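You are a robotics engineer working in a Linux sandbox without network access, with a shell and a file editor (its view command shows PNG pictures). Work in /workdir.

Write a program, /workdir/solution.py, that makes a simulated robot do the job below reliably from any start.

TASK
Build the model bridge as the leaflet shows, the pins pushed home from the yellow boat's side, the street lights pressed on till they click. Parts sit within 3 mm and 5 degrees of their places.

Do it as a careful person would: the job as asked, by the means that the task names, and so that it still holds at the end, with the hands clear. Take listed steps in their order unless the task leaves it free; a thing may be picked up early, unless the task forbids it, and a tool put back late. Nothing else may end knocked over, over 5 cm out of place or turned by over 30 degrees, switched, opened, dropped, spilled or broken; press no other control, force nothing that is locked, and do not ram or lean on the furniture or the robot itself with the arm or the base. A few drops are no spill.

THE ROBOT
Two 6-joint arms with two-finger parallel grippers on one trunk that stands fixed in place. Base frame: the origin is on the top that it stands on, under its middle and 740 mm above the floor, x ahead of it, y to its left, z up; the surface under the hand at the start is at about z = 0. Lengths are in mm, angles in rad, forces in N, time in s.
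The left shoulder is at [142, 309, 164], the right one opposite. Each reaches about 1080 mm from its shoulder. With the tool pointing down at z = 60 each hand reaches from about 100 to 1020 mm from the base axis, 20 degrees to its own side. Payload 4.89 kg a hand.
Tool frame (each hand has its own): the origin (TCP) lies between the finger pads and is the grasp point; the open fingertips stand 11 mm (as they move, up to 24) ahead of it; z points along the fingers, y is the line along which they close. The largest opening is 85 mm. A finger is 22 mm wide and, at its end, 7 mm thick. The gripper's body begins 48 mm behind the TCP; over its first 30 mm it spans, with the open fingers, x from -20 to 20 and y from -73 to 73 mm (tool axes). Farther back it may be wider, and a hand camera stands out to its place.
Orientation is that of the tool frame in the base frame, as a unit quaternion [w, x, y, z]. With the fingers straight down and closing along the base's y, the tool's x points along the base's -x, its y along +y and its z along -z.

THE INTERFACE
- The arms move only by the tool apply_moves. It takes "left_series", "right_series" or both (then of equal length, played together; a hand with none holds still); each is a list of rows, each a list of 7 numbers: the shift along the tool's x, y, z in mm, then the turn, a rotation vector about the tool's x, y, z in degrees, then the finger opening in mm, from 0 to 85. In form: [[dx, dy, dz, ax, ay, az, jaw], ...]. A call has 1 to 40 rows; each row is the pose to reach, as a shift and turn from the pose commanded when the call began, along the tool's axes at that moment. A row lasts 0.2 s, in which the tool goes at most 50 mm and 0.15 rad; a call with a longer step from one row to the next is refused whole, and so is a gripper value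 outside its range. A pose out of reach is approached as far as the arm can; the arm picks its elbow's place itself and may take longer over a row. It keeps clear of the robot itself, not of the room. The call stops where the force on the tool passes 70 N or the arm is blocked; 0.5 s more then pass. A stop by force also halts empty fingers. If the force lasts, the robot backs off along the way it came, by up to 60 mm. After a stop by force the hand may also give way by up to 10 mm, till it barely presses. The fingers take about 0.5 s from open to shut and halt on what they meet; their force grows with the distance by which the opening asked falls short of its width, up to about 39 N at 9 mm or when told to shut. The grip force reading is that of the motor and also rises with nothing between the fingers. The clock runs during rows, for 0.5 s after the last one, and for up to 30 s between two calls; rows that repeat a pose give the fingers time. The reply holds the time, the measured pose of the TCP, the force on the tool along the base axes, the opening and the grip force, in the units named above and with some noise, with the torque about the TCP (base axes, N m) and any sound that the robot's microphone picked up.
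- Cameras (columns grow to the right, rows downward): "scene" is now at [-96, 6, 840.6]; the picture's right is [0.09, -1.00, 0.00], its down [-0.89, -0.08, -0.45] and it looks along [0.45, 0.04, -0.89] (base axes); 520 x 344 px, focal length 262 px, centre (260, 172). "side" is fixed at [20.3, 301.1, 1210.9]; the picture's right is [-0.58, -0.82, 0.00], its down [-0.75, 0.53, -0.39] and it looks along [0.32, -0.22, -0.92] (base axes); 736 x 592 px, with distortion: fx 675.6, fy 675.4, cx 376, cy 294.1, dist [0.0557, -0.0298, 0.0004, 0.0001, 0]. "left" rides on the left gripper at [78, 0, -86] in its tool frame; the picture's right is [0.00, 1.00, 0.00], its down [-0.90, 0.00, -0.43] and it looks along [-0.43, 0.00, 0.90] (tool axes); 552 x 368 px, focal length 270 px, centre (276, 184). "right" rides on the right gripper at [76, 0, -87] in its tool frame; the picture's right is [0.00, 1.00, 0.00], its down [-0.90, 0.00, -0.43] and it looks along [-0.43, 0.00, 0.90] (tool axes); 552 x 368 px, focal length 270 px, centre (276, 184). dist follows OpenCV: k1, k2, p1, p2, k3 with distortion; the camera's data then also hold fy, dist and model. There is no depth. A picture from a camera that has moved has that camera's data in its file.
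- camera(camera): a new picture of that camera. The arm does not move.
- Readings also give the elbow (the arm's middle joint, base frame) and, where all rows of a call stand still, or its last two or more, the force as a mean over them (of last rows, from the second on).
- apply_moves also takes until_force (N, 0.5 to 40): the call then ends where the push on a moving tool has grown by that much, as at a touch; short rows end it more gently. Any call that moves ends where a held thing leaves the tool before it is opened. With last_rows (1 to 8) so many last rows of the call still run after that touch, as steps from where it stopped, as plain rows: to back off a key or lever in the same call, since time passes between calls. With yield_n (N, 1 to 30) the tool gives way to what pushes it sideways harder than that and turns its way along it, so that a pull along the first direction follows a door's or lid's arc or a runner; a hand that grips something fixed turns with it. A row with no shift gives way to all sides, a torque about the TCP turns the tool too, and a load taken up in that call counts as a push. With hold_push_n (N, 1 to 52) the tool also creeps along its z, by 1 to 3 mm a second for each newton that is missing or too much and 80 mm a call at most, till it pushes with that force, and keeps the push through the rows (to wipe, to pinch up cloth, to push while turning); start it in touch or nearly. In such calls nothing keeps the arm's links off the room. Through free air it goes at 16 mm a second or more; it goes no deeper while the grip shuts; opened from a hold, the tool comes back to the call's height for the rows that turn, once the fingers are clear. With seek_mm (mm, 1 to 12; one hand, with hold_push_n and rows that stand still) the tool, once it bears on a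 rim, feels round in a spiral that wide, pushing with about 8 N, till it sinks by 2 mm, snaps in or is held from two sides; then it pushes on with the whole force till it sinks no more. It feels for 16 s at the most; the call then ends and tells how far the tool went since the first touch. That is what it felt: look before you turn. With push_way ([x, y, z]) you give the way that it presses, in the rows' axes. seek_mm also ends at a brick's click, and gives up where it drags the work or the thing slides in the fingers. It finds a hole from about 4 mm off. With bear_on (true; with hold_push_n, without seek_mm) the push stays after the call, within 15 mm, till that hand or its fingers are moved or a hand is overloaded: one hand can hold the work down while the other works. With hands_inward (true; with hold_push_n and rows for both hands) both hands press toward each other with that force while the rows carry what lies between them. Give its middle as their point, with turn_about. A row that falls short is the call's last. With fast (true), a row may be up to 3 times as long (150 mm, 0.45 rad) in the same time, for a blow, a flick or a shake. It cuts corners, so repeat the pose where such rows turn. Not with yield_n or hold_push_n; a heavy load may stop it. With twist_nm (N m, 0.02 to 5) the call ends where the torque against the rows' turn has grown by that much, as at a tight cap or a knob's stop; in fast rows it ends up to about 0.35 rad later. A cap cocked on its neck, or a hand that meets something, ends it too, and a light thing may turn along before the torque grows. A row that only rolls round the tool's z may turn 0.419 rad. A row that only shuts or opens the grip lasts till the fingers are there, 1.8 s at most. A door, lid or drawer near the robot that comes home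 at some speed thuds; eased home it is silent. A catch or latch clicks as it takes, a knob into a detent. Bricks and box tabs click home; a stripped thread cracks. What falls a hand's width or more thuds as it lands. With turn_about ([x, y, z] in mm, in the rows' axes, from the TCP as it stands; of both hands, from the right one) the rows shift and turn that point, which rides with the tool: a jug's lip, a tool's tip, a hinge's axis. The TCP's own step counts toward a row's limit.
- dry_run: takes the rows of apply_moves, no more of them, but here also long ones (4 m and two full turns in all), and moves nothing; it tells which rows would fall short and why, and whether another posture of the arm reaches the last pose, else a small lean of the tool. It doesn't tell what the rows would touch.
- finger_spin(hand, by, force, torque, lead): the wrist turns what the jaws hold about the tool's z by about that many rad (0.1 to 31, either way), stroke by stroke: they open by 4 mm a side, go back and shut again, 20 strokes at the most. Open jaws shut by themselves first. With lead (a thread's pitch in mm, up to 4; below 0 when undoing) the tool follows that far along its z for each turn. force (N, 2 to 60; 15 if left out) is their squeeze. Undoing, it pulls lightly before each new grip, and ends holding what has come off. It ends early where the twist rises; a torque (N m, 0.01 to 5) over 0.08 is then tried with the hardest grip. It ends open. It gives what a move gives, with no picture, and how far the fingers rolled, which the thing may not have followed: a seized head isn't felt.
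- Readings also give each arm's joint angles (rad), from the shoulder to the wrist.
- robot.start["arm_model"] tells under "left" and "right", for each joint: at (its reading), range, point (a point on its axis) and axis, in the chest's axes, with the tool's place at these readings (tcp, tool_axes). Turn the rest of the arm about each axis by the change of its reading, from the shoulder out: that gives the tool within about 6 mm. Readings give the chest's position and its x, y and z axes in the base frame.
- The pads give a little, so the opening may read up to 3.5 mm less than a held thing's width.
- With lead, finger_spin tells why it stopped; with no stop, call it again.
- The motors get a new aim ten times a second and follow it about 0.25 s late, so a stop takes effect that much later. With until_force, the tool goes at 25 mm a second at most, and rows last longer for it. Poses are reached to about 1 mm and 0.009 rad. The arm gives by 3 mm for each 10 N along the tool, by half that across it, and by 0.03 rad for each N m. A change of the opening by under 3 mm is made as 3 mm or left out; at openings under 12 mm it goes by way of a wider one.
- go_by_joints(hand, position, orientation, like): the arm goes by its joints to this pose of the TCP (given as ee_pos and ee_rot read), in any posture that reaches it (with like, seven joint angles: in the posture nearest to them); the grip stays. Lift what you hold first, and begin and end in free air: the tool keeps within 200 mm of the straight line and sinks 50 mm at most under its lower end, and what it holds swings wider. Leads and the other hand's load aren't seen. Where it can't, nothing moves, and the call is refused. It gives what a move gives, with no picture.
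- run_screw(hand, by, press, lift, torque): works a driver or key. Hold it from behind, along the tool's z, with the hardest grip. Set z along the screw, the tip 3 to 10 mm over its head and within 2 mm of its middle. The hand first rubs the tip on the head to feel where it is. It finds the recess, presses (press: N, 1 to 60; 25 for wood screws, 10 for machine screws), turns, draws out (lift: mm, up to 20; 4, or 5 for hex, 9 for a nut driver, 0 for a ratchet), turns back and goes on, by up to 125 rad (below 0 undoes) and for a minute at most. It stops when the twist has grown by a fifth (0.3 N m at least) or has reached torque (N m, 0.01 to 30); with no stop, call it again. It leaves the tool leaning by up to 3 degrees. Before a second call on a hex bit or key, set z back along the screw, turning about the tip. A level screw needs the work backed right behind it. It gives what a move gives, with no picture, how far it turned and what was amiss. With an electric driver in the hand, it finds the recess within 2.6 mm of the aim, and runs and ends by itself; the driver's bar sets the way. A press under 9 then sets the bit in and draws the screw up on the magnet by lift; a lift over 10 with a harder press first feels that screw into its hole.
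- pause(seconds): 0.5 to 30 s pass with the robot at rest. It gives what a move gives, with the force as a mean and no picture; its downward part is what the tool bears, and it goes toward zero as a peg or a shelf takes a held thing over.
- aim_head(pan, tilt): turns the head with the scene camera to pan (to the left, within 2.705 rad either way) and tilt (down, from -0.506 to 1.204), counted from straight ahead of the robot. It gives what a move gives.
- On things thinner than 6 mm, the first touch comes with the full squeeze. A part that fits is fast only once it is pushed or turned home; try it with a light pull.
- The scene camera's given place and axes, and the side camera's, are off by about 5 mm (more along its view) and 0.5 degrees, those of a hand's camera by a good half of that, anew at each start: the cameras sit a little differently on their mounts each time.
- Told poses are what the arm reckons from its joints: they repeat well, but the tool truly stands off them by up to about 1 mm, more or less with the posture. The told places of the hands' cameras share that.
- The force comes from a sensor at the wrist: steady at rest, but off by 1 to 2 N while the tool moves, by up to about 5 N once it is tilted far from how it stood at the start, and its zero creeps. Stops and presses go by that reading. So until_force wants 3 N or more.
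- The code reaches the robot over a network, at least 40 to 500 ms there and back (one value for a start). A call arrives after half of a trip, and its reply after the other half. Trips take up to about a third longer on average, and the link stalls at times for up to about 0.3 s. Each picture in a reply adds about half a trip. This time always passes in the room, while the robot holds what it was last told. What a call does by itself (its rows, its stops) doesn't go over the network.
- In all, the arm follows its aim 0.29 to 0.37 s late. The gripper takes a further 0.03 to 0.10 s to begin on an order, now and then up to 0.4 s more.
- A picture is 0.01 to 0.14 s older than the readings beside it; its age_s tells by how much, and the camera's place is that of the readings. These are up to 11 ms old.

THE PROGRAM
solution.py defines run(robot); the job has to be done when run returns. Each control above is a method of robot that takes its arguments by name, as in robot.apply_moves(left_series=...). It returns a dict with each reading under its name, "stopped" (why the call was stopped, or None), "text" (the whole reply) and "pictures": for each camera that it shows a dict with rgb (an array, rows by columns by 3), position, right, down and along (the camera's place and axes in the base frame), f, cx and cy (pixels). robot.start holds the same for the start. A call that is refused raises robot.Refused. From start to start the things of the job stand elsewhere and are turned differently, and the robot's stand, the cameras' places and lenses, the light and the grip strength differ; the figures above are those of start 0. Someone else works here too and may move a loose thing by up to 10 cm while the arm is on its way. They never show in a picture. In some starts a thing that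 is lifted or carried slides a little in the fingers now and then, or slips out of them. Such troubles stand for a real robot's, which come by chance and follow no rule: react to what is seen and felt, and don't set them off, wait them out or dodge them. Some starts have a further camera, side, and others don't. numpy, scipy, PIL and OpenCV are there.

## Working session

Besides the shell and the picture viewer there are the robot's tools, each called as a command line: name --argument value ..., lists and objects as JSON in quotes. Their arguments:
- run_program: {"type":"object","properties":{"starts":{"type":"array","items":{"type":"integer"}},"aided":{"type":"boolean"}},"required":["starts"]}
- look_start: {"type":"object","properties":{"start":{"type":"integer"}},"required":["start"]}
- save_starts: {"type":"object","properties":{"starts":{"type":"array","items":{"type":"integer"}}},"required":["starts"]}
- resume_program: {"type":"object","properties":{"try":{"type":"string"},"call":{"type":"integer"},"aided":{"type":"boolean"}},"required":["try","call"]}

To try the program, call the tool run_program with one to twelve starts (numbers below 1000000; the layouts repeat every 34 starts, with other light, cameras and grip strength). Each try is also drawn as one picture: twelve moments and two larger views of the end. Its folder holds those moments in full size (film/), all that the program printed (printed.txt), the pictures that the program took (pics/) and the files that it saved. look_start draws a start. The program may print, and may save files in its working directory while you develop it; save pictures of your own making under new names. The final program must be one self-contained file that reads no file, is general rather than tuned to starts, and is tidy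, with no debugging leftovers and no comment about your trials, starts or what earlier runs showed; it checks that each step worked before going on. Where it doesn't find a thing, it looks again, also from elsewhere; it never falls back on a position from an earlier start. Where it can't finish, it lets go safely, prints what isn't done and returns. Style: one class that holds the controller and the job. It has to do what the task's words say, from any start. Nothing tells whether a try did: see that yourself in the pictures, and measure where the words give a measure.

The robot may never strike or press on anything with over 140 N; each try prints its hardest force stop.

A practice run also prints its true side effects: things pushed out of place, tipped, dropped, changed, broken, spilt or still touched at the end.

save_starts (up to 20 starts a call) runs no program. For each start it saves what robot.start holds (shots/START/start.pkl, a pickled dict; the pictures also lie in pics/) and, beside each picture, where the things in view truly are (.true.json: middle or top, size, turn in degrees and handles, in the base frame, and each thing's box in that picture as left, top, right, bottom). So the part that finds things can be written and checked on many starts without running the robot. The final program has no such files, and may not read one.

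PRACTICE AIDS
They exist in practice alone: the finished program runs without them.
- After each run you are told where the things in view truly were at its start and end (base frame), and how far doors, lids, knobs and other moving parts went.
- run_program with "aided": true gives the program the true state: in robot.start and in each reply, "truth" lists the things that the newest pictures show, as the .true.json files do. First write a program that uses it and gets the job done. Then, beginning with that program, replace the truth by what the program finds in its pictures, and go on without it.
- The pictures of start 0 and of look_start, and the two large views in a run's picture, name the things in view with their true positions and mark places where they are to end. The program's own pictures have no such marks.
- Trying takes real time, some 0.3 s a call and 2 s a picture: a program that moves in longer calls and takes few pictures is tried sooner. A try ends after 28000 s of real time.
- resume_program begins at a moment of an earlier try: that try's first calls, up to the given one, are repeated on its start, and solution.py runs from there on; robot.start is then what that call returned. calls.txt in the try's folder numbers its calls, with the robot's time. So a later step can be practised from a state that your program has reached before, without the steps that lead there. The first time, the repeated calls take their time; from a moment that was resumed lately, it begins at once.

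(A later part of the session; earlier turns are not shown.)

```bash
cd /workdir && cat src/c_arm.py
```

```text
# ---------------------------------------------------------------------------------------- the arms

HANDS = ("left", "right")
OTHER = {"left": "right", "right": "left"}
MIRROR = {"left": -1, "right": 1}
JOINT_LIMITS = np.radians([(-165, -90, 10, -62, 20, -170), (165, 105, 161, 268, 160, 170)])
TRUNK_BALLS = 18
FOREARM_BALLS = 27
HEAD_POST = np.array([(0, 0, z, 55) for z in (0, 35, 70)] + [(x, 0, 95, 42) for x in (0, -45, -90, -135)]
                     + [(-140, 0, z, 35) for z in range(140, 840, 50)], float)
BALL = turned(2, (-1, 0.2), (-0.6, 0.85), (0, 1.05), (0.6, 0.85), (1, 0.2))


def shoulder(hand):
    return np.array([60, -420 * MIRROR[hand], 164.0])


def posture(hand, tools):
    """The joint angles for tool poses; a row is NaN where the arm cannot take the pose."""
    sign, forward, across = MIRROR[hand], tools[:, :3, 2], tools[:, :3, 0]
    wrist = tools[:, :3, 3] - 242 * forward - shoulder(hand)
    with np.errstate(invalid="ignore"):
        heading = np.arctan2(wrist[:, 1], wrist[:, 0]) - sign * np.arcsin(134 / np.hypot(wrist[:, 0], wrist[:, 1]))
        outward = np.c_[np.cos(heading), np.sin(heading), np.zeros(len(tools))]
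        link = unit(np.cross(forward, np.cross(Z, outward)))
        out, up = np.sum((wrist - 100 * link) * outward, axis=1), wrist[:, 2] - 100 * link[:, 2]
        elbow = np.arccos((out ** 2 + up ** 2 - 425 ** 2 - 392 ** 2) / (2 * 425 * 392))
    lift = np.arctan2(out, up) - np.arctan2(392 * np.sin(elbow), 425 + 392 * np.cos(elbow))
    pitch = np.arctan2(-link[:, 2], np.sum(link * outward, axis=1))
    sway = np.arccos(np.clip(sign * np.sum(forward * np.cross(Z, outward), axis=1), -1, 1))
    roll = sign * np.arctan2(np.sum(np.cross(across, link) * forward, axis=1), -np.sum(link * across, axis=1))
    angles = np.c_[np.angle(np.exp(1j * sign * heading)), lift, elbow, lift + elbow - pitch, sway, roll]
    angles[~((angles > JOINT_LIMITS[0]) & (angles < JOINT_LIMITS[1])).all(1)] = np.nan
    return angles


def arm_at(hand, angles):
    """The tool poses for rows of joint angles, and balls (x, y, z, radius) that cover the arm."""
    sign = MIRROR[hand]
    heading, lift, bend, turn, sway, roll = angles.T[:, :, None]
    outward = np.cos(heading) * X + np.sin(sign * heading) * Y
    inward = sign * np.cross(Z, outward)
    base = np.tile(shoulder(hand), (len(angles), 1))
    elbow = base + 425 * (np.sin(lift) * outward + np.cos(lift) * Z)
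    cuff = elbow + 392 * (np.sin(lift + bend) * outward + np.cos(lift + bend) * Z)
    link = np.cos(lift + bend - turn) * outward - np.sin(lift + bend - turn) * Z
    wrist = cuff + 134 * inward + 100 * link
    forward = np.cos(sway) * inward + np.sin(sway) * sign * np.cross(inward, link)
    across = -np.cos(roll) * link - np.sin(sign * roll) * np.cross(forward, link)
    tools = np.tile(np.eye(4), (len(angles), 1, 1))
    tools[:, :3] = np.stack([across, np.cross(forward, across), forward, wrist + 242 * forward], axis=2)
    limbs = [(base - 164 * Z, base - 127 * Z, 2, 72), (base - 90 * Z, base + 20 * Z, 4, 62),
             (base + 50 * inward, base + 150 * inward, 3, 60),
             (base + 138 * inward, elbow + 138 * inward, 9, 52), (elbow + 7 * inward, cuff + 7 * inward, 9, 40),
             (cuff - 13 * inward, cuff + 127 * inward, 5, 40), (wrist - 120 * link, wrist, 4, 40),
             (wrist - 20 * forward, wrist + 90 * forward, 4, 40)]
    return tools, np.concatenate([np.insert(np.linspace(a, b, count, axis=1), 3, radius, axis=2)
                                  for a, b, count, radius in limbs], axis=1)


def gap_between(first, second):
    """The least distance between two sets of balls, for each row of them."""
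    a, b = first[..., :3], second[..., :3].swapaxes(-1, -2)
    squares = np.sum(a ** 2, axis=-1, keepdims=True) - 2 * a @ b + np.sum(b ** 2, axis=-2, keepdims=True)
    return (np.sqrt(np.abs(squares)) - first[..., 3:] - second[..., None, :, 3]).min(axis=(-1, -2))


def swing(hand, start, end):
    """The poses of a move by the joints that keeps to an even slope, or None."""
    first, last = posture(hand, np.array([start, end]))
    if np.isnan(first + last).any():
        return None
    tools = arm_at(hand, np.linspace(first, last, 400))[0]
    tools[:, 2, 3] = np.linspace(start[2, 3], end[2, 3], 400)
    steps = np.linalg.inv(tools[:-1]) @ tools[1:]
    rows = np.cumsum(np.maximum(np.linalg.norm(steps[:, :3, 3], axis=1) / 35, angle_of(steps) / 0.11))
    count = int(rows[-1]) + 1
    return tools[1:][np.searchsorted(rows, rows[-1] * (np.arange(1, count + 1) / count))]


def overhead(hand, x, y, z, turn):
    """A pose with the fingers down, given for the left hand and mirrored for the right."""
    return pose(x, -MIRROR[hand] * y, z, ry=180, rz=-MIRROR[hand] * turn)


SIDEWAYS = 1080.0
ON_TABLE = (10, 10, 0, 0, 0, 0.2)
ANYHOW = (6, 6, 6, 0.12, 0.12, 0.12)
FEELERS = 1.3 * np.array([(0, 0), (1, 0), (-1, 0), (0, 1), (0, -1), (1, 1), (-1, -1), (1, -1), (-1, 1), (2, 0), (-2, 0)])
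HOVER = 45.0
LIFT = 40.0
FOLDED = (325, 280, 400, 0)
PARKED = (-240, 425, 400, -155)
PARKED_BALLS = {hand: arm_at(hand, posture(hand, overhead(hand, *PARKED)[None]))[1][0] for hand in HANDS}
SURVEY = [(380, 400, 320, 110), (520, 450, 320, 0), (360, 390, 300, -130), (480, 150, 320, 0), (330, 170, 240, -90),
          (250, 0, 240, 0), (330, -100, 240, 90), (170, 150, 300, 40)]


class BridgeBuilder:
    """Holds the controller and the job. A step that does not work out raises RuntimeError."""

    def __init__(self, robot):
        self.robot = robot
        self.reading = robot.start
        self.aim = {hand: self.tool(hand) for hand in HANDS}
        self.jaw = {hand: 85.0 for hand in HANDS}
        self.mounts = {hand: [] for hand in HANDS}
        self.mount_error = {hand: np.eye(4) for hand in HANDS}
        self.wood = {}
        self.table = None
        self.plate_lost = False
        self.setbacks = 0
        self.chance = np.random.default_rng(0)
        self.kit = make_kit()
        self.plate, self.leaflet, self.cradle, self.rack = scenery = [*map(self.new_thing, make_scenery())]
        self.parts = [self.new_thing(kind) for kind in self.kit for _ in kind.places]
        self.things = scenery + self.parts

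    @staticmethod
    def new_thing(kind):
        return Record(kind=kind, shape=kind.shape, pose=None, hand=None, grasp=None, place=None, failed=[],
                      width=0.0, hard_to_see=False, fallen=False, clicked=False)

    def known(self, apart_from=()):
        return [thing for thing in self.things
                if thing.pose is not None and not any(thing is other for other in apart_from)]

    def loose(self):
        return [part for part in self.parts if part.pose is not None and part.place is None]

    def held(self, hand):
        return next((part for part in self.parts if part.hand == hand), None)

    # -------------------------------------------------------------------------- readings and moves

    def tool(self, hand):
        result = pose(*self.reading[hand + "_ee_pos"])
        result[:3, :3] = Rotation.from_quat(np.roll(self.reading[hand + "_ee_rot"], -1)).as_matrix()
        return result

    def gap(self, hand):
        return float(np.clip(self.reading[hand + "_finger_gap"], 0, 85))

    def force(self, hand):
        return np.array(self.reading[hand + "_wrist_force"])

    def balls(self, hand):
        return arm_at(hand, np.delete(self.reading[hand + "_joint angles"], 2)[None])[1][0]

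    def send(self, hand, poses, **options):
        """Plays poses as rows and tells whether they ran to the end."""
        for first in range(0, len(poses), 24):
            steps = inverse(self.aim[hand]) @ np.array(poses[first:first + 24])
            rows = np.c_[steps[:, :3, 3], np.degrees(turn_of(steps)), np.full(len(steps), self.jaw[hand])]
            start, before = self.aim[hand], self.tool(hand)
            try:
                self.reading = self.robot.apply_moves(**{hand + "_series": rows.tolist()}, **options)
            except self.robot.Refused as refusal:
                raise RuntimeError(f"a move was refused: {refusal}") from refusal
            stopped, went = self.reading["stopped"] or "", (self.tool(hand) - before)[:3, 3]
            self.aim[hand] = start @ twist([*steps[-1, :3, 3], *turn_of(steps[-1])])
            load = self.held(hand)
            if load and any(sound in self.reading["text"] for sound in ("snap", "click")):
                load.clicked = True
            if load and (self.gap(hand) < load.width - 5 or "left the tool" in stopped):
                self.aim[hand] = self.tool(hand)
                load.hand, load.pose, load.fallen = None, self.tool(hand) @ inverse(load.grasp), True
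                raise RuntimeError(f"the {load.kind.name} slipped out of the fingers")
            if "hold_push_n" in options:
                self.aim[hand] = pose(*went) @ start
            elif stopped and "until_force" in options:
                way = unit(self.aim[hand][:3, 3] - start[:3, 3])
                self.aim[hand] = pose(*way * (went @ way)) @ start
                return False
            elif stopped or "out of reach" in self.reading["text"] and not agree(self.tool(hand), self.aim[hand], 4):
                self.aim[hand] = self.tool(hand)
                raise RuntimeError(f"the {hand} arm did not get where it was sent")
        return True

    def slide(self, hand, goal, step=35.0, rest=0, **options):
        """Moves straight to a pose, allowing for how far the tool now stands off its aim."""
        poses = line(self.aim[hand], goal @ inverse(self.tool(hand)) @ self.aim[hand], step)
        return self.send(hand, [*poses] + [poses[-1]] * rest, **options)

    def shift(self, hand, by, step=35.0, rest=0, **options):
        return self.slide(hand, pose(*by) @ self.tool(hand), step, rest, **options)

    def settle(self, hand, goal):
        for _ in range(3):
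            if agree(self.tool(hand), goal, 0.55):
                break
            self.slide(hand, goal, step=10.0, rest=1)

    def set_jaw(self, hand, opening):
        self.jaw[hand] = float(min(opening, 85))
        self.send(hand, [self.aim[hand]] * 3)

    def room(self, hand, tools, gap, load=None, apart_from=(), other_arm=None):
        """How much room, up to 30 mm, the arm, the hand and its load have at each of these tool poses. The other
        arm is taken to be parked, unless its balls are given."""
        angles = posture(hand, tools)
        if np.isnan(angles).any():
            return np.full(len(tools), -np.inf)
        balls = arm_at(hand, angles)[1].astype(np.float32)
        points = hand_points(round(gap))
        if load is not None:
            corners = thinned(np.vstack([load.shape.corners, load.shape.edges[:, :3]]), 6)
            points, apart_from = np.vstack([points, carry(inverse(load.grasp), corners)]), [*apart_from, load]
        points = np.insert(points @ tools[:, :3, :3].swapaxes(1, 2) + tools[:, None, :3, 3], 3, 0, axis=2)
        probes = np.concatenate([points.astype(np.float32), balls[:, TRUNK_BALLS:]], axis=1)
        few = probes[:, :points.shape[1]:4]
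        others = np.vstack([HEAD_POST, PARKED_BALLS[OTHER[hand]] if other_arm is None else other_arm]).astype(np.float32)
        wall = self.table[0][1] if self.table else np.inf
        result = np.min([gap_between(few, balls[:, :FOREARM_BALLS]), gap_between(few, others),
                         gap_between(balls[:, FOREARM_BALLS:], balls[:, :TRUNK_BALLS]),
                         gap_between(balls, others), wall - (probes[..., 0] + probes[..., 3]).max(1),
                         SIDEWAYS - (abs(probes[..., 1]) + probes[..., 3]).max(1)], axis=0) - 25
        result = np.minimum(np.minimum(result, 30), 5 * (probes[..., 2] - probes[..., 3]).min(1) - 5)
        for thing in self.known(apart_from):
            local = carry(inverse(thing.pose).astype(np.float32), probes[..., :3])
            outside = np.abs(local - thing.shape.middle) - np.ptp(thing.shape.corners, axis=0) / 2
            near = np.maximum(np.maximum(outside[..., 0], outside[..., 1]), outside[..., 2]) < 1.3 * probes[..., 3] + 30
            if near.any():
                np.minimum.at(result, np.nonzero(near)[0], distance_to(thing.shape, local[near]) - 1.3 * probes[near][:, 3])
        return np.where(self.may_head(hand, angles[:, 0]), result, -np.inf)

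    def may_head(self, hand, headings):
        """Which headings an arm can turn to without sweeping its shoulder's housing into a tall part nearby."""
        allowed, now = np.full(len(headings), True), self.reading[hand + "_joint angles"][0]
        for part in self.loose():
            tops = carry(part.pose, part.shape.corners) - shoulder(hand)
            tops = tops[(tops[:, 2] > -90) & (np.linalg.norm(tops[:, :2], axis=1) < 212)]
            if len(tops) and part.hand is None:
                x, y, _ = tops.mean(0)
                clash = np.arctan2(-x, MIRROR[hand] * y)
                allowed &= np.sign(now - clash) * (headings - clash) > min(70 / np.hypot(x, y), abs(now - clash) - 0.02)
        return allowed

    def route(self, hand, goal, opening):
        """The lowest clear way to a pose, in two legs: up, and then across and down with a new opening."""
        load, other_arm = self.held(hand), self.balls(OTHER[hand])
        start, gaps = self.aim[hand], (self.gap(hand), opening or self.gap(hand))

        def room(tools, gap=max(gaps)):
            return -np.inf if tools is None else self.room(hand, np.array(tools), gap, load, (), other_arm).min()

        def rise(end, gap, height):
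            least = min(room([end], gap) - 2, 8)
            outward = unit((end[:3, 3] - shoulder(hand)) * (1, 1, 0))
            for away in (0 * Z, -60 * end[:3, 2], 80 * outward + 30 * Z, -150 * end[:3, 2]):
                backed = pose(*away) @ end
                tools = [end, *line(end, backed), *line(backed, pose(z=max(0, height - backed[2, 3])) @ backed)]
                if room(tools, gap) > least:
                    return tools

        if np.linalg.norm((goal - start)[:2, 3]) < 25 and room(line(start, goal)) > min(room([start, goal]) - 2, 8):
            return [start], [*line(start, goal)]
        for height in np.arange(max(min(start[2, 3], goal[2, 3]), 60 if load else 160), 480, 25):
            up, down = rise(start, gaps[0], height), rise(goal, gaps[1], height)
            if up is None or down is None:
                continue
            across = swing(hand, up[-1], down[-1])
            if room(across) > 18:
                return up, [*across, *down[::-1]]
        trees = [[start]], [[goal]]
        for attempt in range(600):
            tree, other = trees[attempt % 2], trees[1 - attempt % 2]
            branch, meeting = (side[-1 - int(self.chance.exponential(4)) % len(side)] for side in (tree, other))
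            change = self.chance.normal((0, 0, 0.2 * (380 - branch[-1][2, 3]), 0, 0, 0), (55, 55, 40, 0.15, 0.15, 0.3))
            leg = swing(hand, branch[-1], nudged(branch[-1], 0 * Z, change))
            if room(leg) > min(room(branch[-1:]) - 0.5, 14):
                tree.append([*branch, *leg])
                link = swing(hand, leg[-1], meeting[-1])
                if room(link) > 14:
                    return [start], [*tree[-1], *link, *meeting[::-1]][::-1 if attempt % 2 else 1]
        raise RuntimeError(f"there is no clear way for the {hand} arm")

    def travel(self, hand, goal, above=0.0, opening=None):
        """Goes to a pose through free air, or only as far as the way stays above a height."""
        self.aim[hand][:3, 3] = self.tool(hand)[:3, 3]
        up, onward = self.route(hand, goal, opening)
        while len(onward) > 1 and onward[-1][2, 3] < above:
            onward.pop()
        if opening and opening != self.jaw[hand]:
            self.send(hand, up)
            up, self.jaw[hand] = [], float(min(opening, 85))
        self.send(hand, up + onward + onward[-1:] * 2)

    def is_parked(self, hand):
        return self.reading[hand + "_joint angles"][0] > np.radians(140)

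    def park(self, hand):
        """Swings an arm out of the way. It goes round by the inside, which keeps its shoulder off the table."""
        if not self.is_parked(hand):
            self.travel(hand, overhead(hand, *FOLDED))
            self.travel(hand, overhead(hand, *PARKED))

    def use(self, hand):
        self.park(OTHER[hand])
        if self.is_parked(hand):
            self.travel(hand, overhead(hand, *FOLDED))
```

```bash
cd /workdir && cat src/d_sight.py; cat src/z_dev.py; cat mk.py
```

```text
    # ------------------------------------------------------------------------------------- sight

    def look(self, hand):
        picture = self.robot.camera(camera=hand)["pictures"][hand]
        told = pose(*picture["position"])
        axes = np.transpose([picture[axis] for axis in ("right", "down", "along")])
        told[:3, :3] = Rotation.from_matrix(axes).as_matrix()
        self.mounts[hand].append(inverse(self.tool(hand)) @ told)
        return Record(hand=hand, image=picture["rgb"].astype(np.float32), colours=None, f=picture["f"],
                      centre=np.array([picture["cx"], picture["cy"]]) - 0.5, told=told,
                      tool=told @ inverse(np.mean(self.mounts[hand], axis=0)), gap=self.gap(hand),
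                      balls=np.vstack([HEAD_POST, self.balls(OTHER[hand]), self.balls(hand)[:FOREARM_BALLS]]))

    def eye(self, view):
        """Where the camera of a view truly stood."""
        return view.told @ self.mount_error[view.hand]

    @staticmethod
    def pixels(view, points):
        """Columns and rows of points that are given in the camera's frame."""
        return view.f * points[..., :2] / np.maximum(points[..., 2:], 1.0) + view.centre

    def in_sight(self, view, points, apart_from=()):
        """Which points lie in the picture and are not hidden by the robot or by a known thing."""
        eye = self.eye(view)
        spots = self.pixels(view, carry(inverse(eye), points))
        seen = ((spots > 3) & (spots < np.array(view.image.shape[1::-1]) - 4)).all(1)
        origin = eye[:3, 3]
        lengths = np.linalg.norm(points - origin, axis=1)
        rays = (points - origin) / lengths[:, None]

        def passes(centre, radius):
            along = rays @ (centre - origin)
            nearest = np.clip(along, 0, lengths)
            return seen & (np.sum((centre - origin) ** 2) - 2 * nearest * along + nearest ** 2 < radius ** 2)

        for ball in view.balls:
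            seen &= ~passes(ball[:3], ball[3] + 4)
        solids = [(gripper_shape(round(view.gap)), view.tool)]
        solids += [(thing.shape, self.pose_in(view, thing)) for thing in self.known(apart_from)]
        for shape, frame in solids:
            near = np.flatnonzero(passes(carry(frame, shape.middle), shape.radius + 2))
            if len(near):
                back = inverse(frame)
                seen[near[blocked_by(shape, carry(back, origin), carry(back, points[near] - 4 * rays[near]), 1.0)]] = False
        return seen

    @staticmethod
    def pose_in(view, thing):
        return view.tool @ inverse(thing.grasp) if thing.hand == view.hand else thing.pose

    def outline(self, view, thing, frame):
        """The samples of a thing's edges that a view should show if the thing had this pose."""
        shape, edges = thing.shape, thing.shape.edges
        eye = carry(inverse(frame), self.eye(view)[:3, 3])
        rays = eye - edges[:, :3]
        scale = view.f / np.sum(rays ** 2, axis=1)
        first = np.sum(rays * edges[:, 6:9], axis=1) * edges[:, 12] * scale
        second = np.sum(rays * edges[:, 9:12], axis=1) * edges[:, 13] * scale
        edges = edges[(first * second < 0) | ((np.minimum(first, second) > 3.5) & (edges[:, 14] > 0))]
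        edges = edges[~blocked_by(shape, eye, edges[:, :3], -0.15)]
        normals = edges[:, 6:9], edges[:, 9:12]
        edges[:, :3] -= shape.bevel * np.add(*normals) * np.linalg.norm(np.cross(*normals), axis=1, keepdims=True) ** 2
        return np.insert(edges[self.in_sight(view, carry(frame, edges[:, :3]), [thing]), :6], 6, thing is self.plate, 1)

    def find_edges(self, view, samples, frame, window):
        """Searches across each edge sample (posed in the camera's frame) for the picture's edges.
        In a wide search for the plate's print, mere light and shade on wood do not count."""
        points = carry(frame, samples[:, :3])
        spots = self.pixels(view, points)
        along = self.pixels(view, points + samples[:, 3:6] @ frame[:3, :3].T * points[:, 2:] / view.f) - spots
        length, along = np.minimum(np.linalg.norm(along, axis=1), 1), unit(along)
        across = along[:, ::-1] * (-1, 1)
        steps = np.arange(-2 * window - 3, 2 * window + 4) / 2
        grid = spots[:, None] + steps[:, None] * across[:, None]
        profile = sum(cv2.remap(view.image, (grid + shift * along[:, None]).astype(np.float32), None, cv2.INTER_CUBIC,
                                borderMode=cv2.BORDER_REPLICATE) for shift in (-1.2, 0, 1.2)) / 3
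        rising = (profile[:, 5:-1, 0] > profile[:, 1:-5, 0]) | (samples[:, 6:] == 0)
        if window > 4:
            wood = unit(self.wood[view.hand])
            profile -= samples[:, None, 6:] * (profile @ wood)[..., None] * wood
        slope = np.linalg.norm(profile[:, 4:] + profile[:, 3:-1] - profile[:, 1:-3] - profile[:, :-4], axis=2) / 3
        before, here, after, steps = slope[:, :-2], slope[:, 1:-1], slope[:, 2:], steps[3:-3]
        peaks = np.where(rising & (here >= before) & (here > after) & (here > 3), here ** 2 / (here ** 2 + 64), 0)
        best = np.arange(len(peaks)), (peaks * np.exp(-1.5 * (steps / window) ** 2)).argmax(1)
        bend = np.minimum(before[best] - 2 * here[best] + after[best], -1e-6)
        offset = steps[best[1]] + np.clip(0.25 * (before[best] - after[best]) / bend, -0.25, 0.25)
        gain = np.c_[across, -np.sum(across * points[:, :2], axis=1) / points[:, 2]] * view.f / points[:, 2:]
        levers = gain[:, :, None] * np.c_[samples[:, :3], np.ones(len(samples))][:, None]
        return Record(peaks=peaks, offset=offset, strength=peaks[best], length=length, levers=levers.reshape(-1, 12))

    def best_overlay(self, slopes, peaks, state):
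        """The step of a fit that puts the most samples on edges. Slopes are in pixels for each unit of it."""
        window, rows = peaks.shape[1] // 4, np.arange(len(peaks))
        guesses = np.zeros((1, len(state)))
        for width in np.geomspace(window / 2.5, 0.3, 8):
            spread = np.linalg.cholesky(np.linalg.inv(np.eye(len(state)) + slopes.T @ slopes / (len(rows) * width ** 2)))
            guesses = np.vstack([guesses, np.resize(guesses, (300, len(state)))
                                 + self.chance.normal(size=(300, len(state))) @ spread.T])
            blur = 1.6 + 0.7 * width
            padded = np.pad(peaks, ((0, 0), (int(2 * blur) + 1,) * 2))
            merit = np.max([np.roll(padded, step, axis=1) * np.exp(-0.5 * (step / blur) ** 2)
                            for step in range(-int(2 * blur), int(2 * blur) + 1)], axis=0)
            columns = np.clip(2 * guesses @ slopes.T + merit.shape[1] / 2, 0, merit.shape[1] - 1).astype(int)
            guesses = guesses[np.argsort(0.3 * np.sum((state + guesses) ** 2, axis=1) - merit[rows, columns].sum(1))[:10]]
        return guesses[0]

    def fit(self, sights, poses_for, spreads, windows):
        """Finds the small changes that lay the edge samples of sights, each (view, samples), onto the
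        pictures' edges. poses_for(changes) gives each sight's pose in its camera's frame."""
        spreads = np.asarray(spreads, float)
        state = np.zeros(len(spreads))
        used = [index for index, (_, samples) in enumerate(sights) if len(samples) > 3]
        for window in windows if used else ():
            frames = np.array(poses_for(state * spreads))
            rates = np.array([poses_for((state + 1e-3 * step) * spreads) for step in np.eye(len(state))])
            rates = (rates - frames)[:, :, :3].reshape(len(state), -1, 12) / 1e-3
            found = [self.find_edges(*sights[index], frames[index], window) for index in used]
            slopes = np.vstack([edges.levers @ rates[:, index].T for index, edges in zip(used, found)])
            if window > 4 and len(state) <= 6:
                few = slice(None, None, 1 + len(slopes) // 500)
                peaks = np.vstack([edges.peaks * edges.length[:, None] for edges in found])
                state += self.best_overlay(slopes[few], peaks[few].astype(np.float32), state)
                continue
            offsets, weights = np.hstack([(edges.offset, edges.strength * edges.length) for edges in found])
            step = np.zeros(len(state))
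            for tolerance in (window / 2, window / 3, window / 4):
                pulls = slopes.T * weights / (1 + ((slopes @ step - offsets) / tolerance) ** 2) ** 2
                step = np.linalg.solve(np.eye(len(state)) + pulls @ slopes, pulls @ offsets - state)
            state += step
        return state * spreads

    def calibrate(self, views):
        """Fits the mounting errors of both hand cameras to the plate's print and to the open fingers."""
        plate = self.plate

        def moved(change):
            mounts = {hand: self.mount_error[hand] @ twist(change[3 + 6 * side:]) for side, hand in enumerate(HANDS)}
            return plate.pose @ twist([*change[:2], 0, 0, 0, change[2]]), mounts

        def poses_for(change):
            frame, mounts = moved(change)
            backs = [inverse(view.told @ mounts[view.hand]) for view in views]
            return ([back @ pose(*slack) @ frame for back, slack in zip(backs, change[15:].reshape(-1, 3))]
                    + [back @ view.tool for back, view in zip(backs, views)])

        for pads, windows in (([], (12, 10, 8, 6, 5, 3, 2)), (pad_edges(), (4, 3, 2, 2))):
            sights = [(view, self.outline(view, plate, plate.pose)) for view in views] + [(view, pads) for view in views]
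            spreads = [10, 10, 0.05] + [3, 3, 4, 0.006, 0.006, 0.006] * 2 + [0.3] * 3 * len(views)
            plate.pose, self.mount_error = moved(self.fit(sights, poses_for, spreads, windows))



# ======================= development shim (not part of the final program)
import pickle, time, traceback, sys, base64, copy
np.set_printoptions(suppress=True, precision=1, linewidth=200)
RESUME = None
STOP_AFTER = None
def brief(T):
    return f"{T[:3,3].round(1)}{np.degrees(Rotation.from_matrix(T[:3,:3]).as_euler('xyz')).round(1)}"
def small(T):
    return f"{T[:3,3].round(1)}{np.degrees(turn_of(T)).round(1)}"
class Spy:
    def __init__(s, robot):
        s.robot, s.start, s.Refused, s.n, s.truth, s.log, s.t = robot, robot.start, robot.Refused, 0, [], [], 0
    def __getattr__(s, name):
        def call(**k):
            s.n += 1
            r = getattr(s.robot, name)(**k)
            s.t = r.get('time_s', s.t)
            s.log.append((s.n, name, k, {a: b for a, b in r.items() if a != 'pictures'}))
            if name == 'camera': s.truth = r.get('truth') or []
            extra = [l for l in r['text'].split('\n') if l.strip() and not l.startswith(('left_', 'right_', 'time_s', 'chest', 'head pan'))]
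            extra = [l for l in extra if 'joints allow' not in l and 'changed by as much' not in l]
            if name != 'camera' and extra: print('   !', s.n, extra)
            return r
        return call
def state_of(b):
    return copy.deepcopy(dict(things=[{k: v for k, v in vars(t).items() if k not in ('kind', 'shape')} for t in b.things],
        **{k: v for k, v in vars(b).items() if k in ('aim', 'jaw', 'idle', 'mounts', 'mount_error', 'wood', 'table')}))
def set_state(b, st):
    st = copy.deepcopy(st)
    for t, d in zip(b.things, st.pop('things')): vars(t).update(d)
    vars(b).update(st)
class Dev(BridgeBuilder):
    def __init__(s, robot):
        super().__init__(robot); s.views_, s.marks_, s.jobs_ = [], {}, 0
    def say(s, *a): print(f'[{s.robot.n} t{s.robot.t:.0f} c{time.process_time():.0f}]', *a, flush=True)
    def err(s, part, frame=None):
        frame = part.pose if frame is None else frame
        c = carry(frame, part.shape.middle)
        L = [t for t in s.robot.truth if t['name'].split()[-1] == part.kind.name.split()[-1]]
        if not L: return ''
        t = min(L, key=lambda t: np.linalg.norm(t['centre'] - c))
        yaw = np.degrees(np.arctan2(frame[1, 0], frame[0, 0]))
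        return f"true-est {(t['centre'] - c).round(1)} yaw {(t['yaw'] - yaw + 45) % 90 - 45:.1f} tilt {t.get('tilt')}"
    def look(s, hand):
        v = super().look(hand)
        s.views_.append((s.robot.n, sys._getframe(1).f_code.co_name, {k: x for k, x in vars(v).items() if k != 'image'}, state_of(s), s.robot.truth))
        return v
    def get_ready(s):
        if RESUME: return set_state(s, pickle.loads(base64.b64decode(RESUME)))
        super().get_ready()
        s.say('ready; missing', [t.kind.name for t in s.missing()], 'plate', brief(s.plate.pose), 'table', np.array(s.table).ravel())
    def search(s, thing, views, *a, **k):
        r = super().search(thing, views, *a, **k)
        if r[0] < 0.5 or s.jobs_: s.say('  search', thing.kind.name, round(r[0], 2), r[1] is not None and brief(r[1]))
        return r
    def next_job(s, parts):
        s.jobs_ += 1
        if STOP_AFTER and s.jobs_ > STOP_AFTER or s.setbacks > 7 or s.jobs_ > 34: raise KeyboardInterrupt
        if s.robot.log and s.robot.log[-1][1] == 'camera': s.reading = s.robot.pause(seconds=0.5)
        s.marks_[s.robot.n] = state_of(s)
        j = super().next_job(parts)
        s.say('JOB', j and f"{j.part.kind.name} {j.hand} from {brief(j.part.pose)} to {'place' + brief(j.place) if j.place is not None else 'table' + brief(j.goal)} grasp {brief(j.grasp)} room {np.round(j.room)}")
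        return j
    def pick(s, job):
        before = job.part.pose
        r = super().pick(job)
        s.say('  picked', r, 'moved', job.part.pose is not None and small(inverse(before) @ job.part.pose), r and s.err(job.part), 'gap', s.gap(job.hand))
        return r
    def find_again(s, things):
        s.say('  FIND AGAIN', [(t.kind.name, t.pose is not None and t.pose[:3, 3]) for t in things])
        return super().find_again(things)
    def measure_grip(s, part, view):
        before = part.grasp
        r = super().measure_grip(part, view)
        s.say('  grip', small(before @ inverse(part.grasp)), s.err(part, view.tool @ inverse(part.grasp)), 'fits', round(s.fits(part, view.tool @ inverse(part.grasp), [view]), 2))
        return r
    def follow_bridge(s, *a, **k):
        before = s.plate.pose
        super().follow_bridge(*a, **k); r = s.plate.pose
        if s.plate_lost or np.abs(r - before).max() > 1.5: s.say('  bridge', s.plate_lost and 'LOST' or small(inverse(before) @ r))
    def measure(s, job):
        r = super().measure(job); s.say('  offset', r[1]); return r
    def feel_in(s, hand, *a, **k):
        super().feel_in(hand, *a, **k); s.say('  feel short', round((a[0] - s.tool(hand))[:3, 3] @ a[1], 1), 'F', s.force(hand))
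    def press_on(s, hand, *a, **k):
        before = s.tool(hand)
        r = super().press_on(hand, *a, **k); s.say('  press went', (s.tool(hand) - before)[:3, 3], 'F', s.force(hand), r); return r
    def sits_right(s, part, views):
        r = super().sits_right(part, views)
        f = s.refine(part, part.pose, views, (1, 1, 1, 0.02, 0.02, 0.01) if len(views) > 1 else (1, 1, 0.2, 0.006, 0.006, 0.01), [(5, 3, 2)])
        s.say('  sits', r, part.kind.name, small(inverse(part.pose) @ f), round(s.edge_share(part, f, views), 2), s.err(part))
        return r
def run(robot):
    b = Dev(Spy(robot))
    try: b.build()
    except BaseException: traceback.print_exc(file=sys.stdout)
    b.say('END')
    pickle.dump(dict(views=b.views_, marks=b.marks_, log=b.robot.log), open('log.pkl', 'wb'))
    print(' ' * 2500)
# python mk.py final | dev [stop=N] [resume=runs/xxx:call]
import sys,glob,pickle,base64
src=''.join(open(f).read() for f in sorted(glob.glob('/workdir/src/[a-y]_*.py')))
if sys.argv[1]!='final':
    d=open('/workdir/src/z_dev.py').read(); o=dict(a.split('=') for a in sys.argv[2:])
    if 'stop' in o: d=d.replace('STOP_AFTER = None','STOP_AFTER = '+o['stop'])
    if 'resume' in o:
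        run,n=o['resume'].split(':'); st=pickle.load(open(run+'/log.pkl','rb'))['marks'][int(n)]
        d=d.replace('RESUME = None','RESUME = '+repr(base64.b64encode(pickle.dumps(st))))
    src+=d
    if 'extra' in o: src+=open(o['extra']).read()
compile(src,'solution.py','exec'); open('/workdir/solution.py','w').write(src); print(src.count('\n'),'lines')
```

```bash
cd /workdir && cat src/e_find.py
```

```text
    # ------------------------------------------------------------------------------ finding things

    def learn_wood(self, views):
        """Takes the table's colour, as one camera shows it, for the measure of all other colours."""
        points = lattice((50, 650), (-450, 450), 15).reshape(-1, 3)
        samples = np.vstack([self.read(view, view.image, points[self.in_sight(view, points)]) for view in views])
        hues = np.diff(np.log(samples + 8), axis=1)
        usual = np.argsort(np.linalg.norm(hues - np.median(hues, axis=0), axis=1))[:len(hues) // 2]
        self.wood[views[0].hand] = np.median(samples[usual], axis=0)

    def find_table(self, views):
        grid = lattice((-200, 1000), (-900, 900), 8)
        wood = sum(self.read(view, self.colours(view)["wood"].astype(int), grid) for view in views)
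        wood = cv2.morphologyEx((wood > 0).astype(np.uint8), cv2.MORPH_OPEN, np.ones((5, 5)))
        _, labels, stats, _ = cv2.connectedComponentsWithStats(wood)
        cells = grid[labels == 1 + stats[1:, 4].argmax()]
        self.table = [tuple(np.percentile(cells[:, axis], (0.5, 99.5))) for axis in (0, 1)]

    def read(self, view, layer, points):
        """The values of a picture-sized layer where the points appear; zero outside it."""
        spots = np.rint(self.pixels(view, carry(inverse(self.eye(view)), points))).astype(int)
        inside = ((spots >= 0) & (spots < layer.shape[1::-1])).all(-1)
        values = layer[spots[..., 1] * inside, spots[..., 0] * inside]
        values[~inside] = 0
        return values

    def colours(self, view):
        """For each colour of the kit, where a picture may show it."""
        if view.colours is None:
            image = cv2.GaussianBlur(view.image, (0, 0), 0.8)
            tone = np.log((image + 8) / (self.wood[view.hand] + 8))
            red, blue, light = tone[..., 0] - tone[..., 1], tone[..., 2] - tone[..., 1], tone.mean(2)
            dull = (abs(red + 0.45 * blue) < 0.15) & (blue < 0.5) & (blue > -0.2)
            plain = dull & (blue - red > 0.14 + 0.3 * np.clip(light, 0, 0.4))
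            green = (red < -0.2) & (blue < 0.2) & ~dull
            wood = dull & ~plain
            view.colours = {
                "wood": wood & (blue - red < 0.1), "paper": ~wood, "black": plain & (light < -0.15), "grey": plain & (light < 0.35),
                "white": plain & (light > -0.4), "red": red > 0.3, "yellow": (blue < -0.25) & (abs(red - 0.1) < 0.2),
                "green": green, "print": green | (blue > 0.45) & (red < -0.4),
                "shade": dull & (image[..., 1] < 0.88 * cv2.morphologyEx(image[..., 1], cv2.MORPH_CLOSE, np.ones((11, 11))))}
        return view.colours

    def evidence(self, view, thing):
        """+1 where a picture shows a thing's colour unexplained, -1 where the thing is not, else 0."""
        plain = ("black", "grey", "white", "paper")
        colour = thing.kind.colour
        alike = plain if colour in plain else (colour, "paper", "print" if colour == "green" else colour)
        hidden, explained = np.zeros((2, *view.image.shape[:2]), np.uint8)
        back = inverse(self.eye(view))
        cells = carry(back, lattice(*self.table, 10).reshape(-1, 3))
        explained[:] = 1
        cv2.fillConvexPoly(explained, cv2.convexHull(self.pixels(view, cells[cells[:, 2] > 30]).astype(np.int32)), 0)
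        pieces = [(colour, carry(view.tool, corners)) for _, corners in gripper_shape(round(view.gap)).pieces]
        pieces += [(colour, ball[:3] + ball[3] * BALL) for ball in view.balls]
        pieces += [(tag, carry(self.pose_in(view, other), corners)) for other in self.known([thing])
                   for tag, corners in other.shape.pieces
                   if tag in alike or colour == "shade" or np.ptp(other.shape.corners[:, 2]) > 17 and other is not self.plate]
        for tag, corners in pieces:
            corners = carry(back, corners)
            if corners[:, 2].min() > 0 or corners[:, 2].mean() > 60:
                contour = cv2.convexHull(np.clip(self.pixels(view, corners), -2e4, 2e4).round().astype(np.int32))
                cv2.fillConvexPoly(explained if tag in alike or colour == "shade" else hidden, contour, 1)
        shown = self.colours(view)[colour]
        return (np.where(shown, 1, hidden - 1.0) * (cv2.dilate(explained, np.ones((5, 5))) == 0)).astype(np.int8)

    def match(self, kind, rest, spots, layers, propped):
        """The pose near some spots in which a thing covers most of the evidence in layers. A thing that is
        propped on others may also lie higher or lower than its rest, and lean."""
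        centre = pose(*carry(rest, kind.focus))
        rest = inverse(centre) @ rest
        points, normals = carry(rest, kind.probes[:, :3]), kind.probes[:, 3:6] @ rest[:3, :3].T
        size = np.linalg.norm(points[:, :2], axis=1).max()
        freedom = np.array([size, size, 40 * propped, 1.2 * propped, 1.2 * propped, 1.5])
        planes = np.c_[normals, -np.sum(normals * points, axis=1)].T.astype(np.float32)
        points = np.c_[points, np.ones(len(points))].T.astype(np.float32)
        guesses = self.chance.normal(0, 0.2 * freedom, (700, 6))
        guesses[:, :2], guesses[:, 5] = self.chance.choice(spots[:, :2], 700), self.chance.uniform(0, 2 * np.pi, 700)
        rounds = 25 if propped else 11
        for spread, kept in zip(np.geomspace(0.3, 0.008, rounds), np.geomspace(40, 4, rounds).astype(int)):
            frames = np.tile(centre, (len(guesses), 1, 1))
            frames[:, :3, :3] = Rotation.from_euler("xyz", guesses[:, 3:]).as_matrix()
            frames[:, :3, 3] += guesses[:, :3]
            scores = np.zeros(len(guesses))
            for view, layer in layers:
                seen_from = (inverse(self.eye(view)) @ frames).astype(np.float32)
                x, y, z = (seen_from[:, :3] @ points).swapaxes(0, 1)
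                scale = view.f / np.maximum(z, 60)
                columns = np.clip(x * scale + np.float32(view.centre[0] + 1.5), 0, layer.shape[1] + 1).astype(int)
                rows = np.clip(y * scale + np.float32(view.centre[1] + 1.5), 0, layer.shape[0] + 1).astype(int)
                areas = np.maximum(np.linalg.inv(seen_from)[:, :, 3] @ planes, 0) / np.sqrt(x * x + y * y + z * z)
                scores += (np.pad(layer, 1)[rows, columns] * areas) @ kind.probes[:, 6]
            order = np.argsort(-scores)[:kept]
            guesses = np.vstack([guesses[order], self.chance.normal(guesses[np.resize(order, 200)], spread * freedom)])
        return frames[order[0]] @ rest

    def refine(self, thing, frame, views, spreads=ON_TABLE, passes=((12, 3), (5, 3, 2)), axes=None):
        """The nearby pose in which a thing's edges fit the pictures best. Spreads tell how far it is likely
        to be off along and about some axes; these are the base's, at the thing's focus, unless given."""
        axes = pose(*carry(frame, thing.kind.focus)) if axes is None else axes
        backs = np.array([inverse(self.eye(view)) @ axes for view in views])
        for windows in passes:
            sights, local = [(view, self.outline(view, thing, frame)) for view in views], inverse(axes) @ frame
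            frame = axes @ twist(self.fit(sights, lambda by: backs @ twist(by) @ local, spreads, windows)) @ local
        return frame

    def colour_share(self, thing, frame, views):
        """The share of a thing's visible skin that shows its colour, and how much of it is visible."""
        probes = thing.kind.probes
        points, normals = carry(frame, probes[:, :3]), probes[:, 3:6] @ frame[:3, :3].T
        right = visible = 0.0
        for view in views:
            facing = np.maximum(np.sum(unit(self.eye(view)[:3, 3] - points) * normals, axis=1), 0)
            facing *= np.abs(probes[:, 6])
            weights = facing * self.in_sight(view, points, [thing]) / (facing.sum() + 1e-9)
            right += weights @ (self.read(view, self.colours(view)[thing.kind.colour], points) == (probes[:, 6] > 0))
            visible += weights.sum()
        return right / (visible + 1e-9), visible

    def edge_share(self, thing, frame, views):
        """The share of a thing's visible outline that lies on edges of the pictures."""
        hits, total = 0.0, 3.0
        for view in views:
            samples = self.outline(view, thing, frame)
            if len(samples):
                edges = self.find_edges(view, samples, inverse(self.eye(view)) @ frame, 4)
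                hits += edges.length @ (edges.strength / (1 + (edges.offset / 1.3) ** 4))
                total += edges.length.sum()
        return hits / total

    def mark_share(self, thing, frame, views):
        """How well the pictures show the mark that tells which way round a thing is."""
        if thing.kind.mark is None:
            return 1.0
        points = carry(frame, thing.kind.marks)
        hits = [self.read(view, self.colours(view)[thing.kind.mark], points[self.in_sight(view, points, [thing])])
                for view in views]
        return min(1.0, 0.5 + np.concatenate([[0.5], *hits]).mean())

    def search(self, thing, views):
        """Looks for a thing all over the table; gives how well the best pose fits, and that pose."""
        kind = thing.kind
        layers = [(view, self.evidence(view, thing)) for view in views]
        found = [self.search_lying(thing, layers, rest) for rest in kind.rests]
        if thing.fallen:
            found += [self.search_lying(thing, layers, fall) for fall in kind.falls]
            found += [self.search_lying(thing, layers, pose(z=height) @ rest, propped=True)
                      for rest in kind.rests[:1] + kind.falls for height in (15, 50)]
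            found += [self.search_bridge(thing, views)] if self.free_places(kind) else []
        return max(found, key=lambda result: result[0])

    def search_lying(self, thing, layers, rest, propped=False):
        """The best fit, and its pose, for a thing that lies in one way."""
        kind = thing.kind
        points = carry(rest, kind.probes[:, :3])
        grid = lattice(*np.add(self.table, (12, -12)), 4, np.percentile(points[:, 2], 30))
        votes = np.array([self.read(view, layer, grid) for view, layer in layers])
        share = ((votes > 0).sum(0) / (np.abs(votes).sum(0) + 0.5)).astype(np.float32)
        width = np.sqrt(ConvexHull(points[:, :2]).volume)
        density = cv2.GaussianBlur(share ** 2, (0, 0), width / 14)
        best = 0.0, None
        for _ in range(3 if propped else 9):
            peak = np.unravel_index(density.argmax(), density.shape)
            if density[peak] < 0.03 or best[0] > 0.65:
                break
            around = np.linalg.norm(grid - grid[peak], axis=2) < 0.6 * width + 8
            density[around] = 0
            around &= share >= 0.6 * share[around].max()
            spots, support = grid[around], (votes[:, around] != 0).mean(1)
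            support /= [np.linalg.norm(view.told[:3, 3] - spots.mean(0)) for view, _ in layers]
            chosen = [layers[index] for index in np.argsort(-support)[:5 + int(width / 50)]
                      if support[index] > 0.1 * support.max()]
            near = [view for view, _ in chosen]
            frame = self.match(kind, rest, spots, chosen, propped)
            if self.colour_share(thing, frame, near)[0] < 0.5 or propped and len(near) < 2:
                continue
            frame = max((nudged(frame, kind.focus, [0, 0, 0, 0, 0, np.radians(turn)]) for turn in kind.lookalikes),
                        key=lambda way: self.edge_share(thing, way, near[:3]) * self.mark_share(thing, way, near))
            frame = self.refine(thing, frame, near, ANYHOW if propped else ON_TABLE,
                                [(8 + int(width / 25), 3)] * (1 + propped) + [(5, 3, 2)])
            score = self.fits(thing, frame, near) * self.mark_share(thing, frame, near) - 0.08 * propped
            if score > best[0] and self.is_possible(thing, frame, near):
                best = score, levelled(kind, frame) if propped else frame
        return best

    def is_possible(self, thing, frame, views):
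        """Whether a thing in this pose would be on the table, outside the known things, and in fair sight."""
        points = carry(frame, thing.shape.skin[:, :3])
        inside = max((np.mean(distance_to(other.shape, carry(inverse(other.pose), points)) < -2)
                      for other in self.known([thing]) if other.hand is None), default=0)
        on_table = all(low + 10 < at < high - 10 for at, (low, high) in zip(carry(frame, thing.kind.focus), self.table))
        return on_table and inside < 0.15 and self.colour_share(thing, frame, views)[1] > 0.8

    def search_bridge(self, part, views):
        """The best fit, and its pose, for a part that is more or less in one of its places."""
        kind = part.kind
        frame = max((self.plate.pose @ pose(*-kind.way * short) @ place for place in self.free_places(kind)
                     for short in range(0, kind.lead, 4)), key=lambda frame: self.fits(part, frame, views))
        frame = levelled(kind, self.refine(part, frame, views, (1.5, 1.5, 1.5, 0.02, 0.02, 0.02), [(5, 3), (3, 2)]))
        return self.fits(part, frame, views) * (self.colour_share(part, frame, views)[1] > 0.5), frame

    def fits(self, thing, frame, views):
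        return self.colour_share(thing, frame, views)[0] * self.edge_share(thing, frame, views)

    def missing(self):
        return [thing for thing in self.things if thing.pose is None and thing is not self.rack]

    def locate(self, views):
        """Looks for every thing whose place is not known, the large ones first."""
        for thing in sorted(self.missing(), key=lambda thing: (thing is self.cradle, -np.ptp(thing.kind.probes[:, :3]))):
            score, frame = self.search(thing, views)
            if score > 0.42:
                thing.pose = frame
            racked = [part.pose for part in self.known() if part.kind.name == "truss" and abs(part.pose[2, 3] - 8) < 2]
            if thing.kind.name == "truss" and len(racked) == 2:
                self.rack.pose = racked[0] @ pose((inverse(racked[0]) @ racked[1])[0, 3] / 2, 0, -8)

    def survey(self, turn=0):
        """Pictures of the whole table from both hands."""
        views = []
        for hand in HANDS:
            self.use(hand)
            for x, y, z, facing in SURVEY:
                with suppress(RuntimeError):
                    self.travel(hand, overhead(hand, x, y, z, facing + turn))
                    views.append(self.look(hand))
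        return views

    def look_round(self, point, count=3):
        """Pictures of one spot from several sides."""
        hand = min(HANDS, key=lambda hand: np.linalg.norm(self.tool(hand)[:3, 3] - point))
        self.use(hand)
        choices = [(turn, pose(*point, rz=turn) @ pose(ry=180 - tilt) @ pose(40, 0, -230 - 2 * tilt))
                   for tilt in (0, 25) for turn in range(0, 360, 30)]
        choices.sort(key=lambda choice: angle_of(inverse(self.tool(hand)) @ choice[1]) + 40 * choice[1][2, 2])
        views, turns = [], []
        for turn, tool in choices:
            fresh = all(abs((turn - other + 180) % 360 - 180) >= 60 for other in turns)
            if fresh and len(views) < count and self.room(hand, tool[None], 85)[0] > 15:
                with suppress(RuntimeError):
                    self.travel(hand, tool)
                    if self.held(hand) is None and self.jaw[hand] < 85:
                        self.set_jaw(hand, 85)
                    views.append(self.look(hand))
                    turns.append(turn)
        return views

    def find_again(self, parts):
        """Finds parts that are not where they were: first near that place, then all over the table."""
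        spots = thinned(np.array([carry(part.pose, part.kind.focus) * (1, 1, 0) for part in parts]), 150)
        views = [view for spot in spots for view in self.look_round(spot)]
        self.follow_bridge(views)
        lost = [(part, part.pose) for part in [*parts, *self.gone(views)]]
        for part, _ in lost:
            part.pose = part.place = None
        self.locate(views)
        if any(part.pose is None for part, _ in lost):
            self.look_everywhere(views)
        for part, before in lost:
            part.hard_to_see = part.pose is not None and np.linalg.norm((part.pose - before)[:3, 3]) < 4

    def look_everywhere(self, views=()):
        """Searches new pictures of the whole table for what is missing, also for parts that have fallen over."""
        views = [*views, *self.survey(turn=self.chance.choice(SIDES) * self.chance.uniform(25, 50))]
        self.locate(views)
        for part in self.parts:
            part.fallen |= part.pose is None
        self.locate(views)

    def gone(self, views):
        """The loose parts that the pictures should show, but do not."""
        result = []
        for part in self.loose():
            near = [view for view in views if np.linalg.norm((view.told - part.pose)[:3, 3]) < 1.25 * view.told[2, 3] + 40]
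            if part.hand is None and self.colour_share(part, part.pose, near)[1] > 0.5:
                frame = self.refine(part, part.pose, near, passes=[(3, 2)])
                if self.fits(part, frame, near) < (0.1 if part.hard_to_see else 0.35):
                    result.append(part)
        return result

    def measure_grip(self, part, view):
        """Measures how a part sits in the fingers. It may have slid down, turned in them, or been pushed; the
        less likely that is, the better the picture has to bear it out."""
        pads = view.tool @ pose(z=fingertip(view.gap) - 8)
        pads = pads @ pose(ry=np.degrees(np.arctan2(pads[2, 0], pads[2, 2])))
        expected = inverse(pads) @ view.tool @ inverse(part.grasp)
        score, best = 0.25, pads @ expected
        trials = [(pose(z=-down), 0.6, 0.15 + down / 12, 0.006, down / 160) for down in (0, 4, 8)]
        trials.append((pose(), 0.6, 0.15, 0.08, 0.08))
        trials += [(pose(ry=turn), 5, 5, 0.08, 0.13) for turn in (0, -12, 12, -25, 25, -40, 40, -60, 60, -85, 85)]
        for start, sideways, down, turning, doubt in trials:
            if start[0, 2] and score > 0.5:
                break
            frame = self.refine(part, pads @ start @ expected, [view], (sideways, 0.15, down, 0.003, turning, 0.003),
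                                [(24, 5), (8, 3, 2)] if turning > 0.01 else [(7, 3), (3, 2)], pads)
            score, best = max((score, best), (self.fits(part, frame, [view]) - doubt, frame), key=lambda found: found[0])
        part.grasp = inverse(best) @ view.tool

    def move_bridge(self, frame):
        self.plate.pose = frame
        for part in self.parts:
            if part.place is not None:
                part.pose = frame @ part.place

    def follow_bridge(self, views):
        """Measures the plate, which may have slid. It counts as lost if the pictures should show it, but do not."""
        plate, before = self.plate, self.plate.pose
        if sum(len(self.outline(view, plate, before)) for view in views) < 30:
            return
        for window, needed in ((6, 0.55), (20, 0.7), (50, 0.7)):
            spreads = window / 2, window / 2, 0, 0, 0, window / 500
            self.move_bridge(self.refine(plate, before, views, spreads, [(window, 3)]))
            self.plate_lost = self.edge_share(plate, plate.pose, views) < needed
            if not self.plate_lost:
                return
        self.move_bridge(before)

    def find_plate(self):
        views = self.survey()
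        self.follow_bridge(views)
        if self.plate_lost:
            score, frame = self.search(self.plate, views)
            if score > 0.25:
                self.move_bridge(frame)
                self.follow_bridge(views)
        if self.plate_lost:
            raise RuntimeError("the base plate was not found")
```

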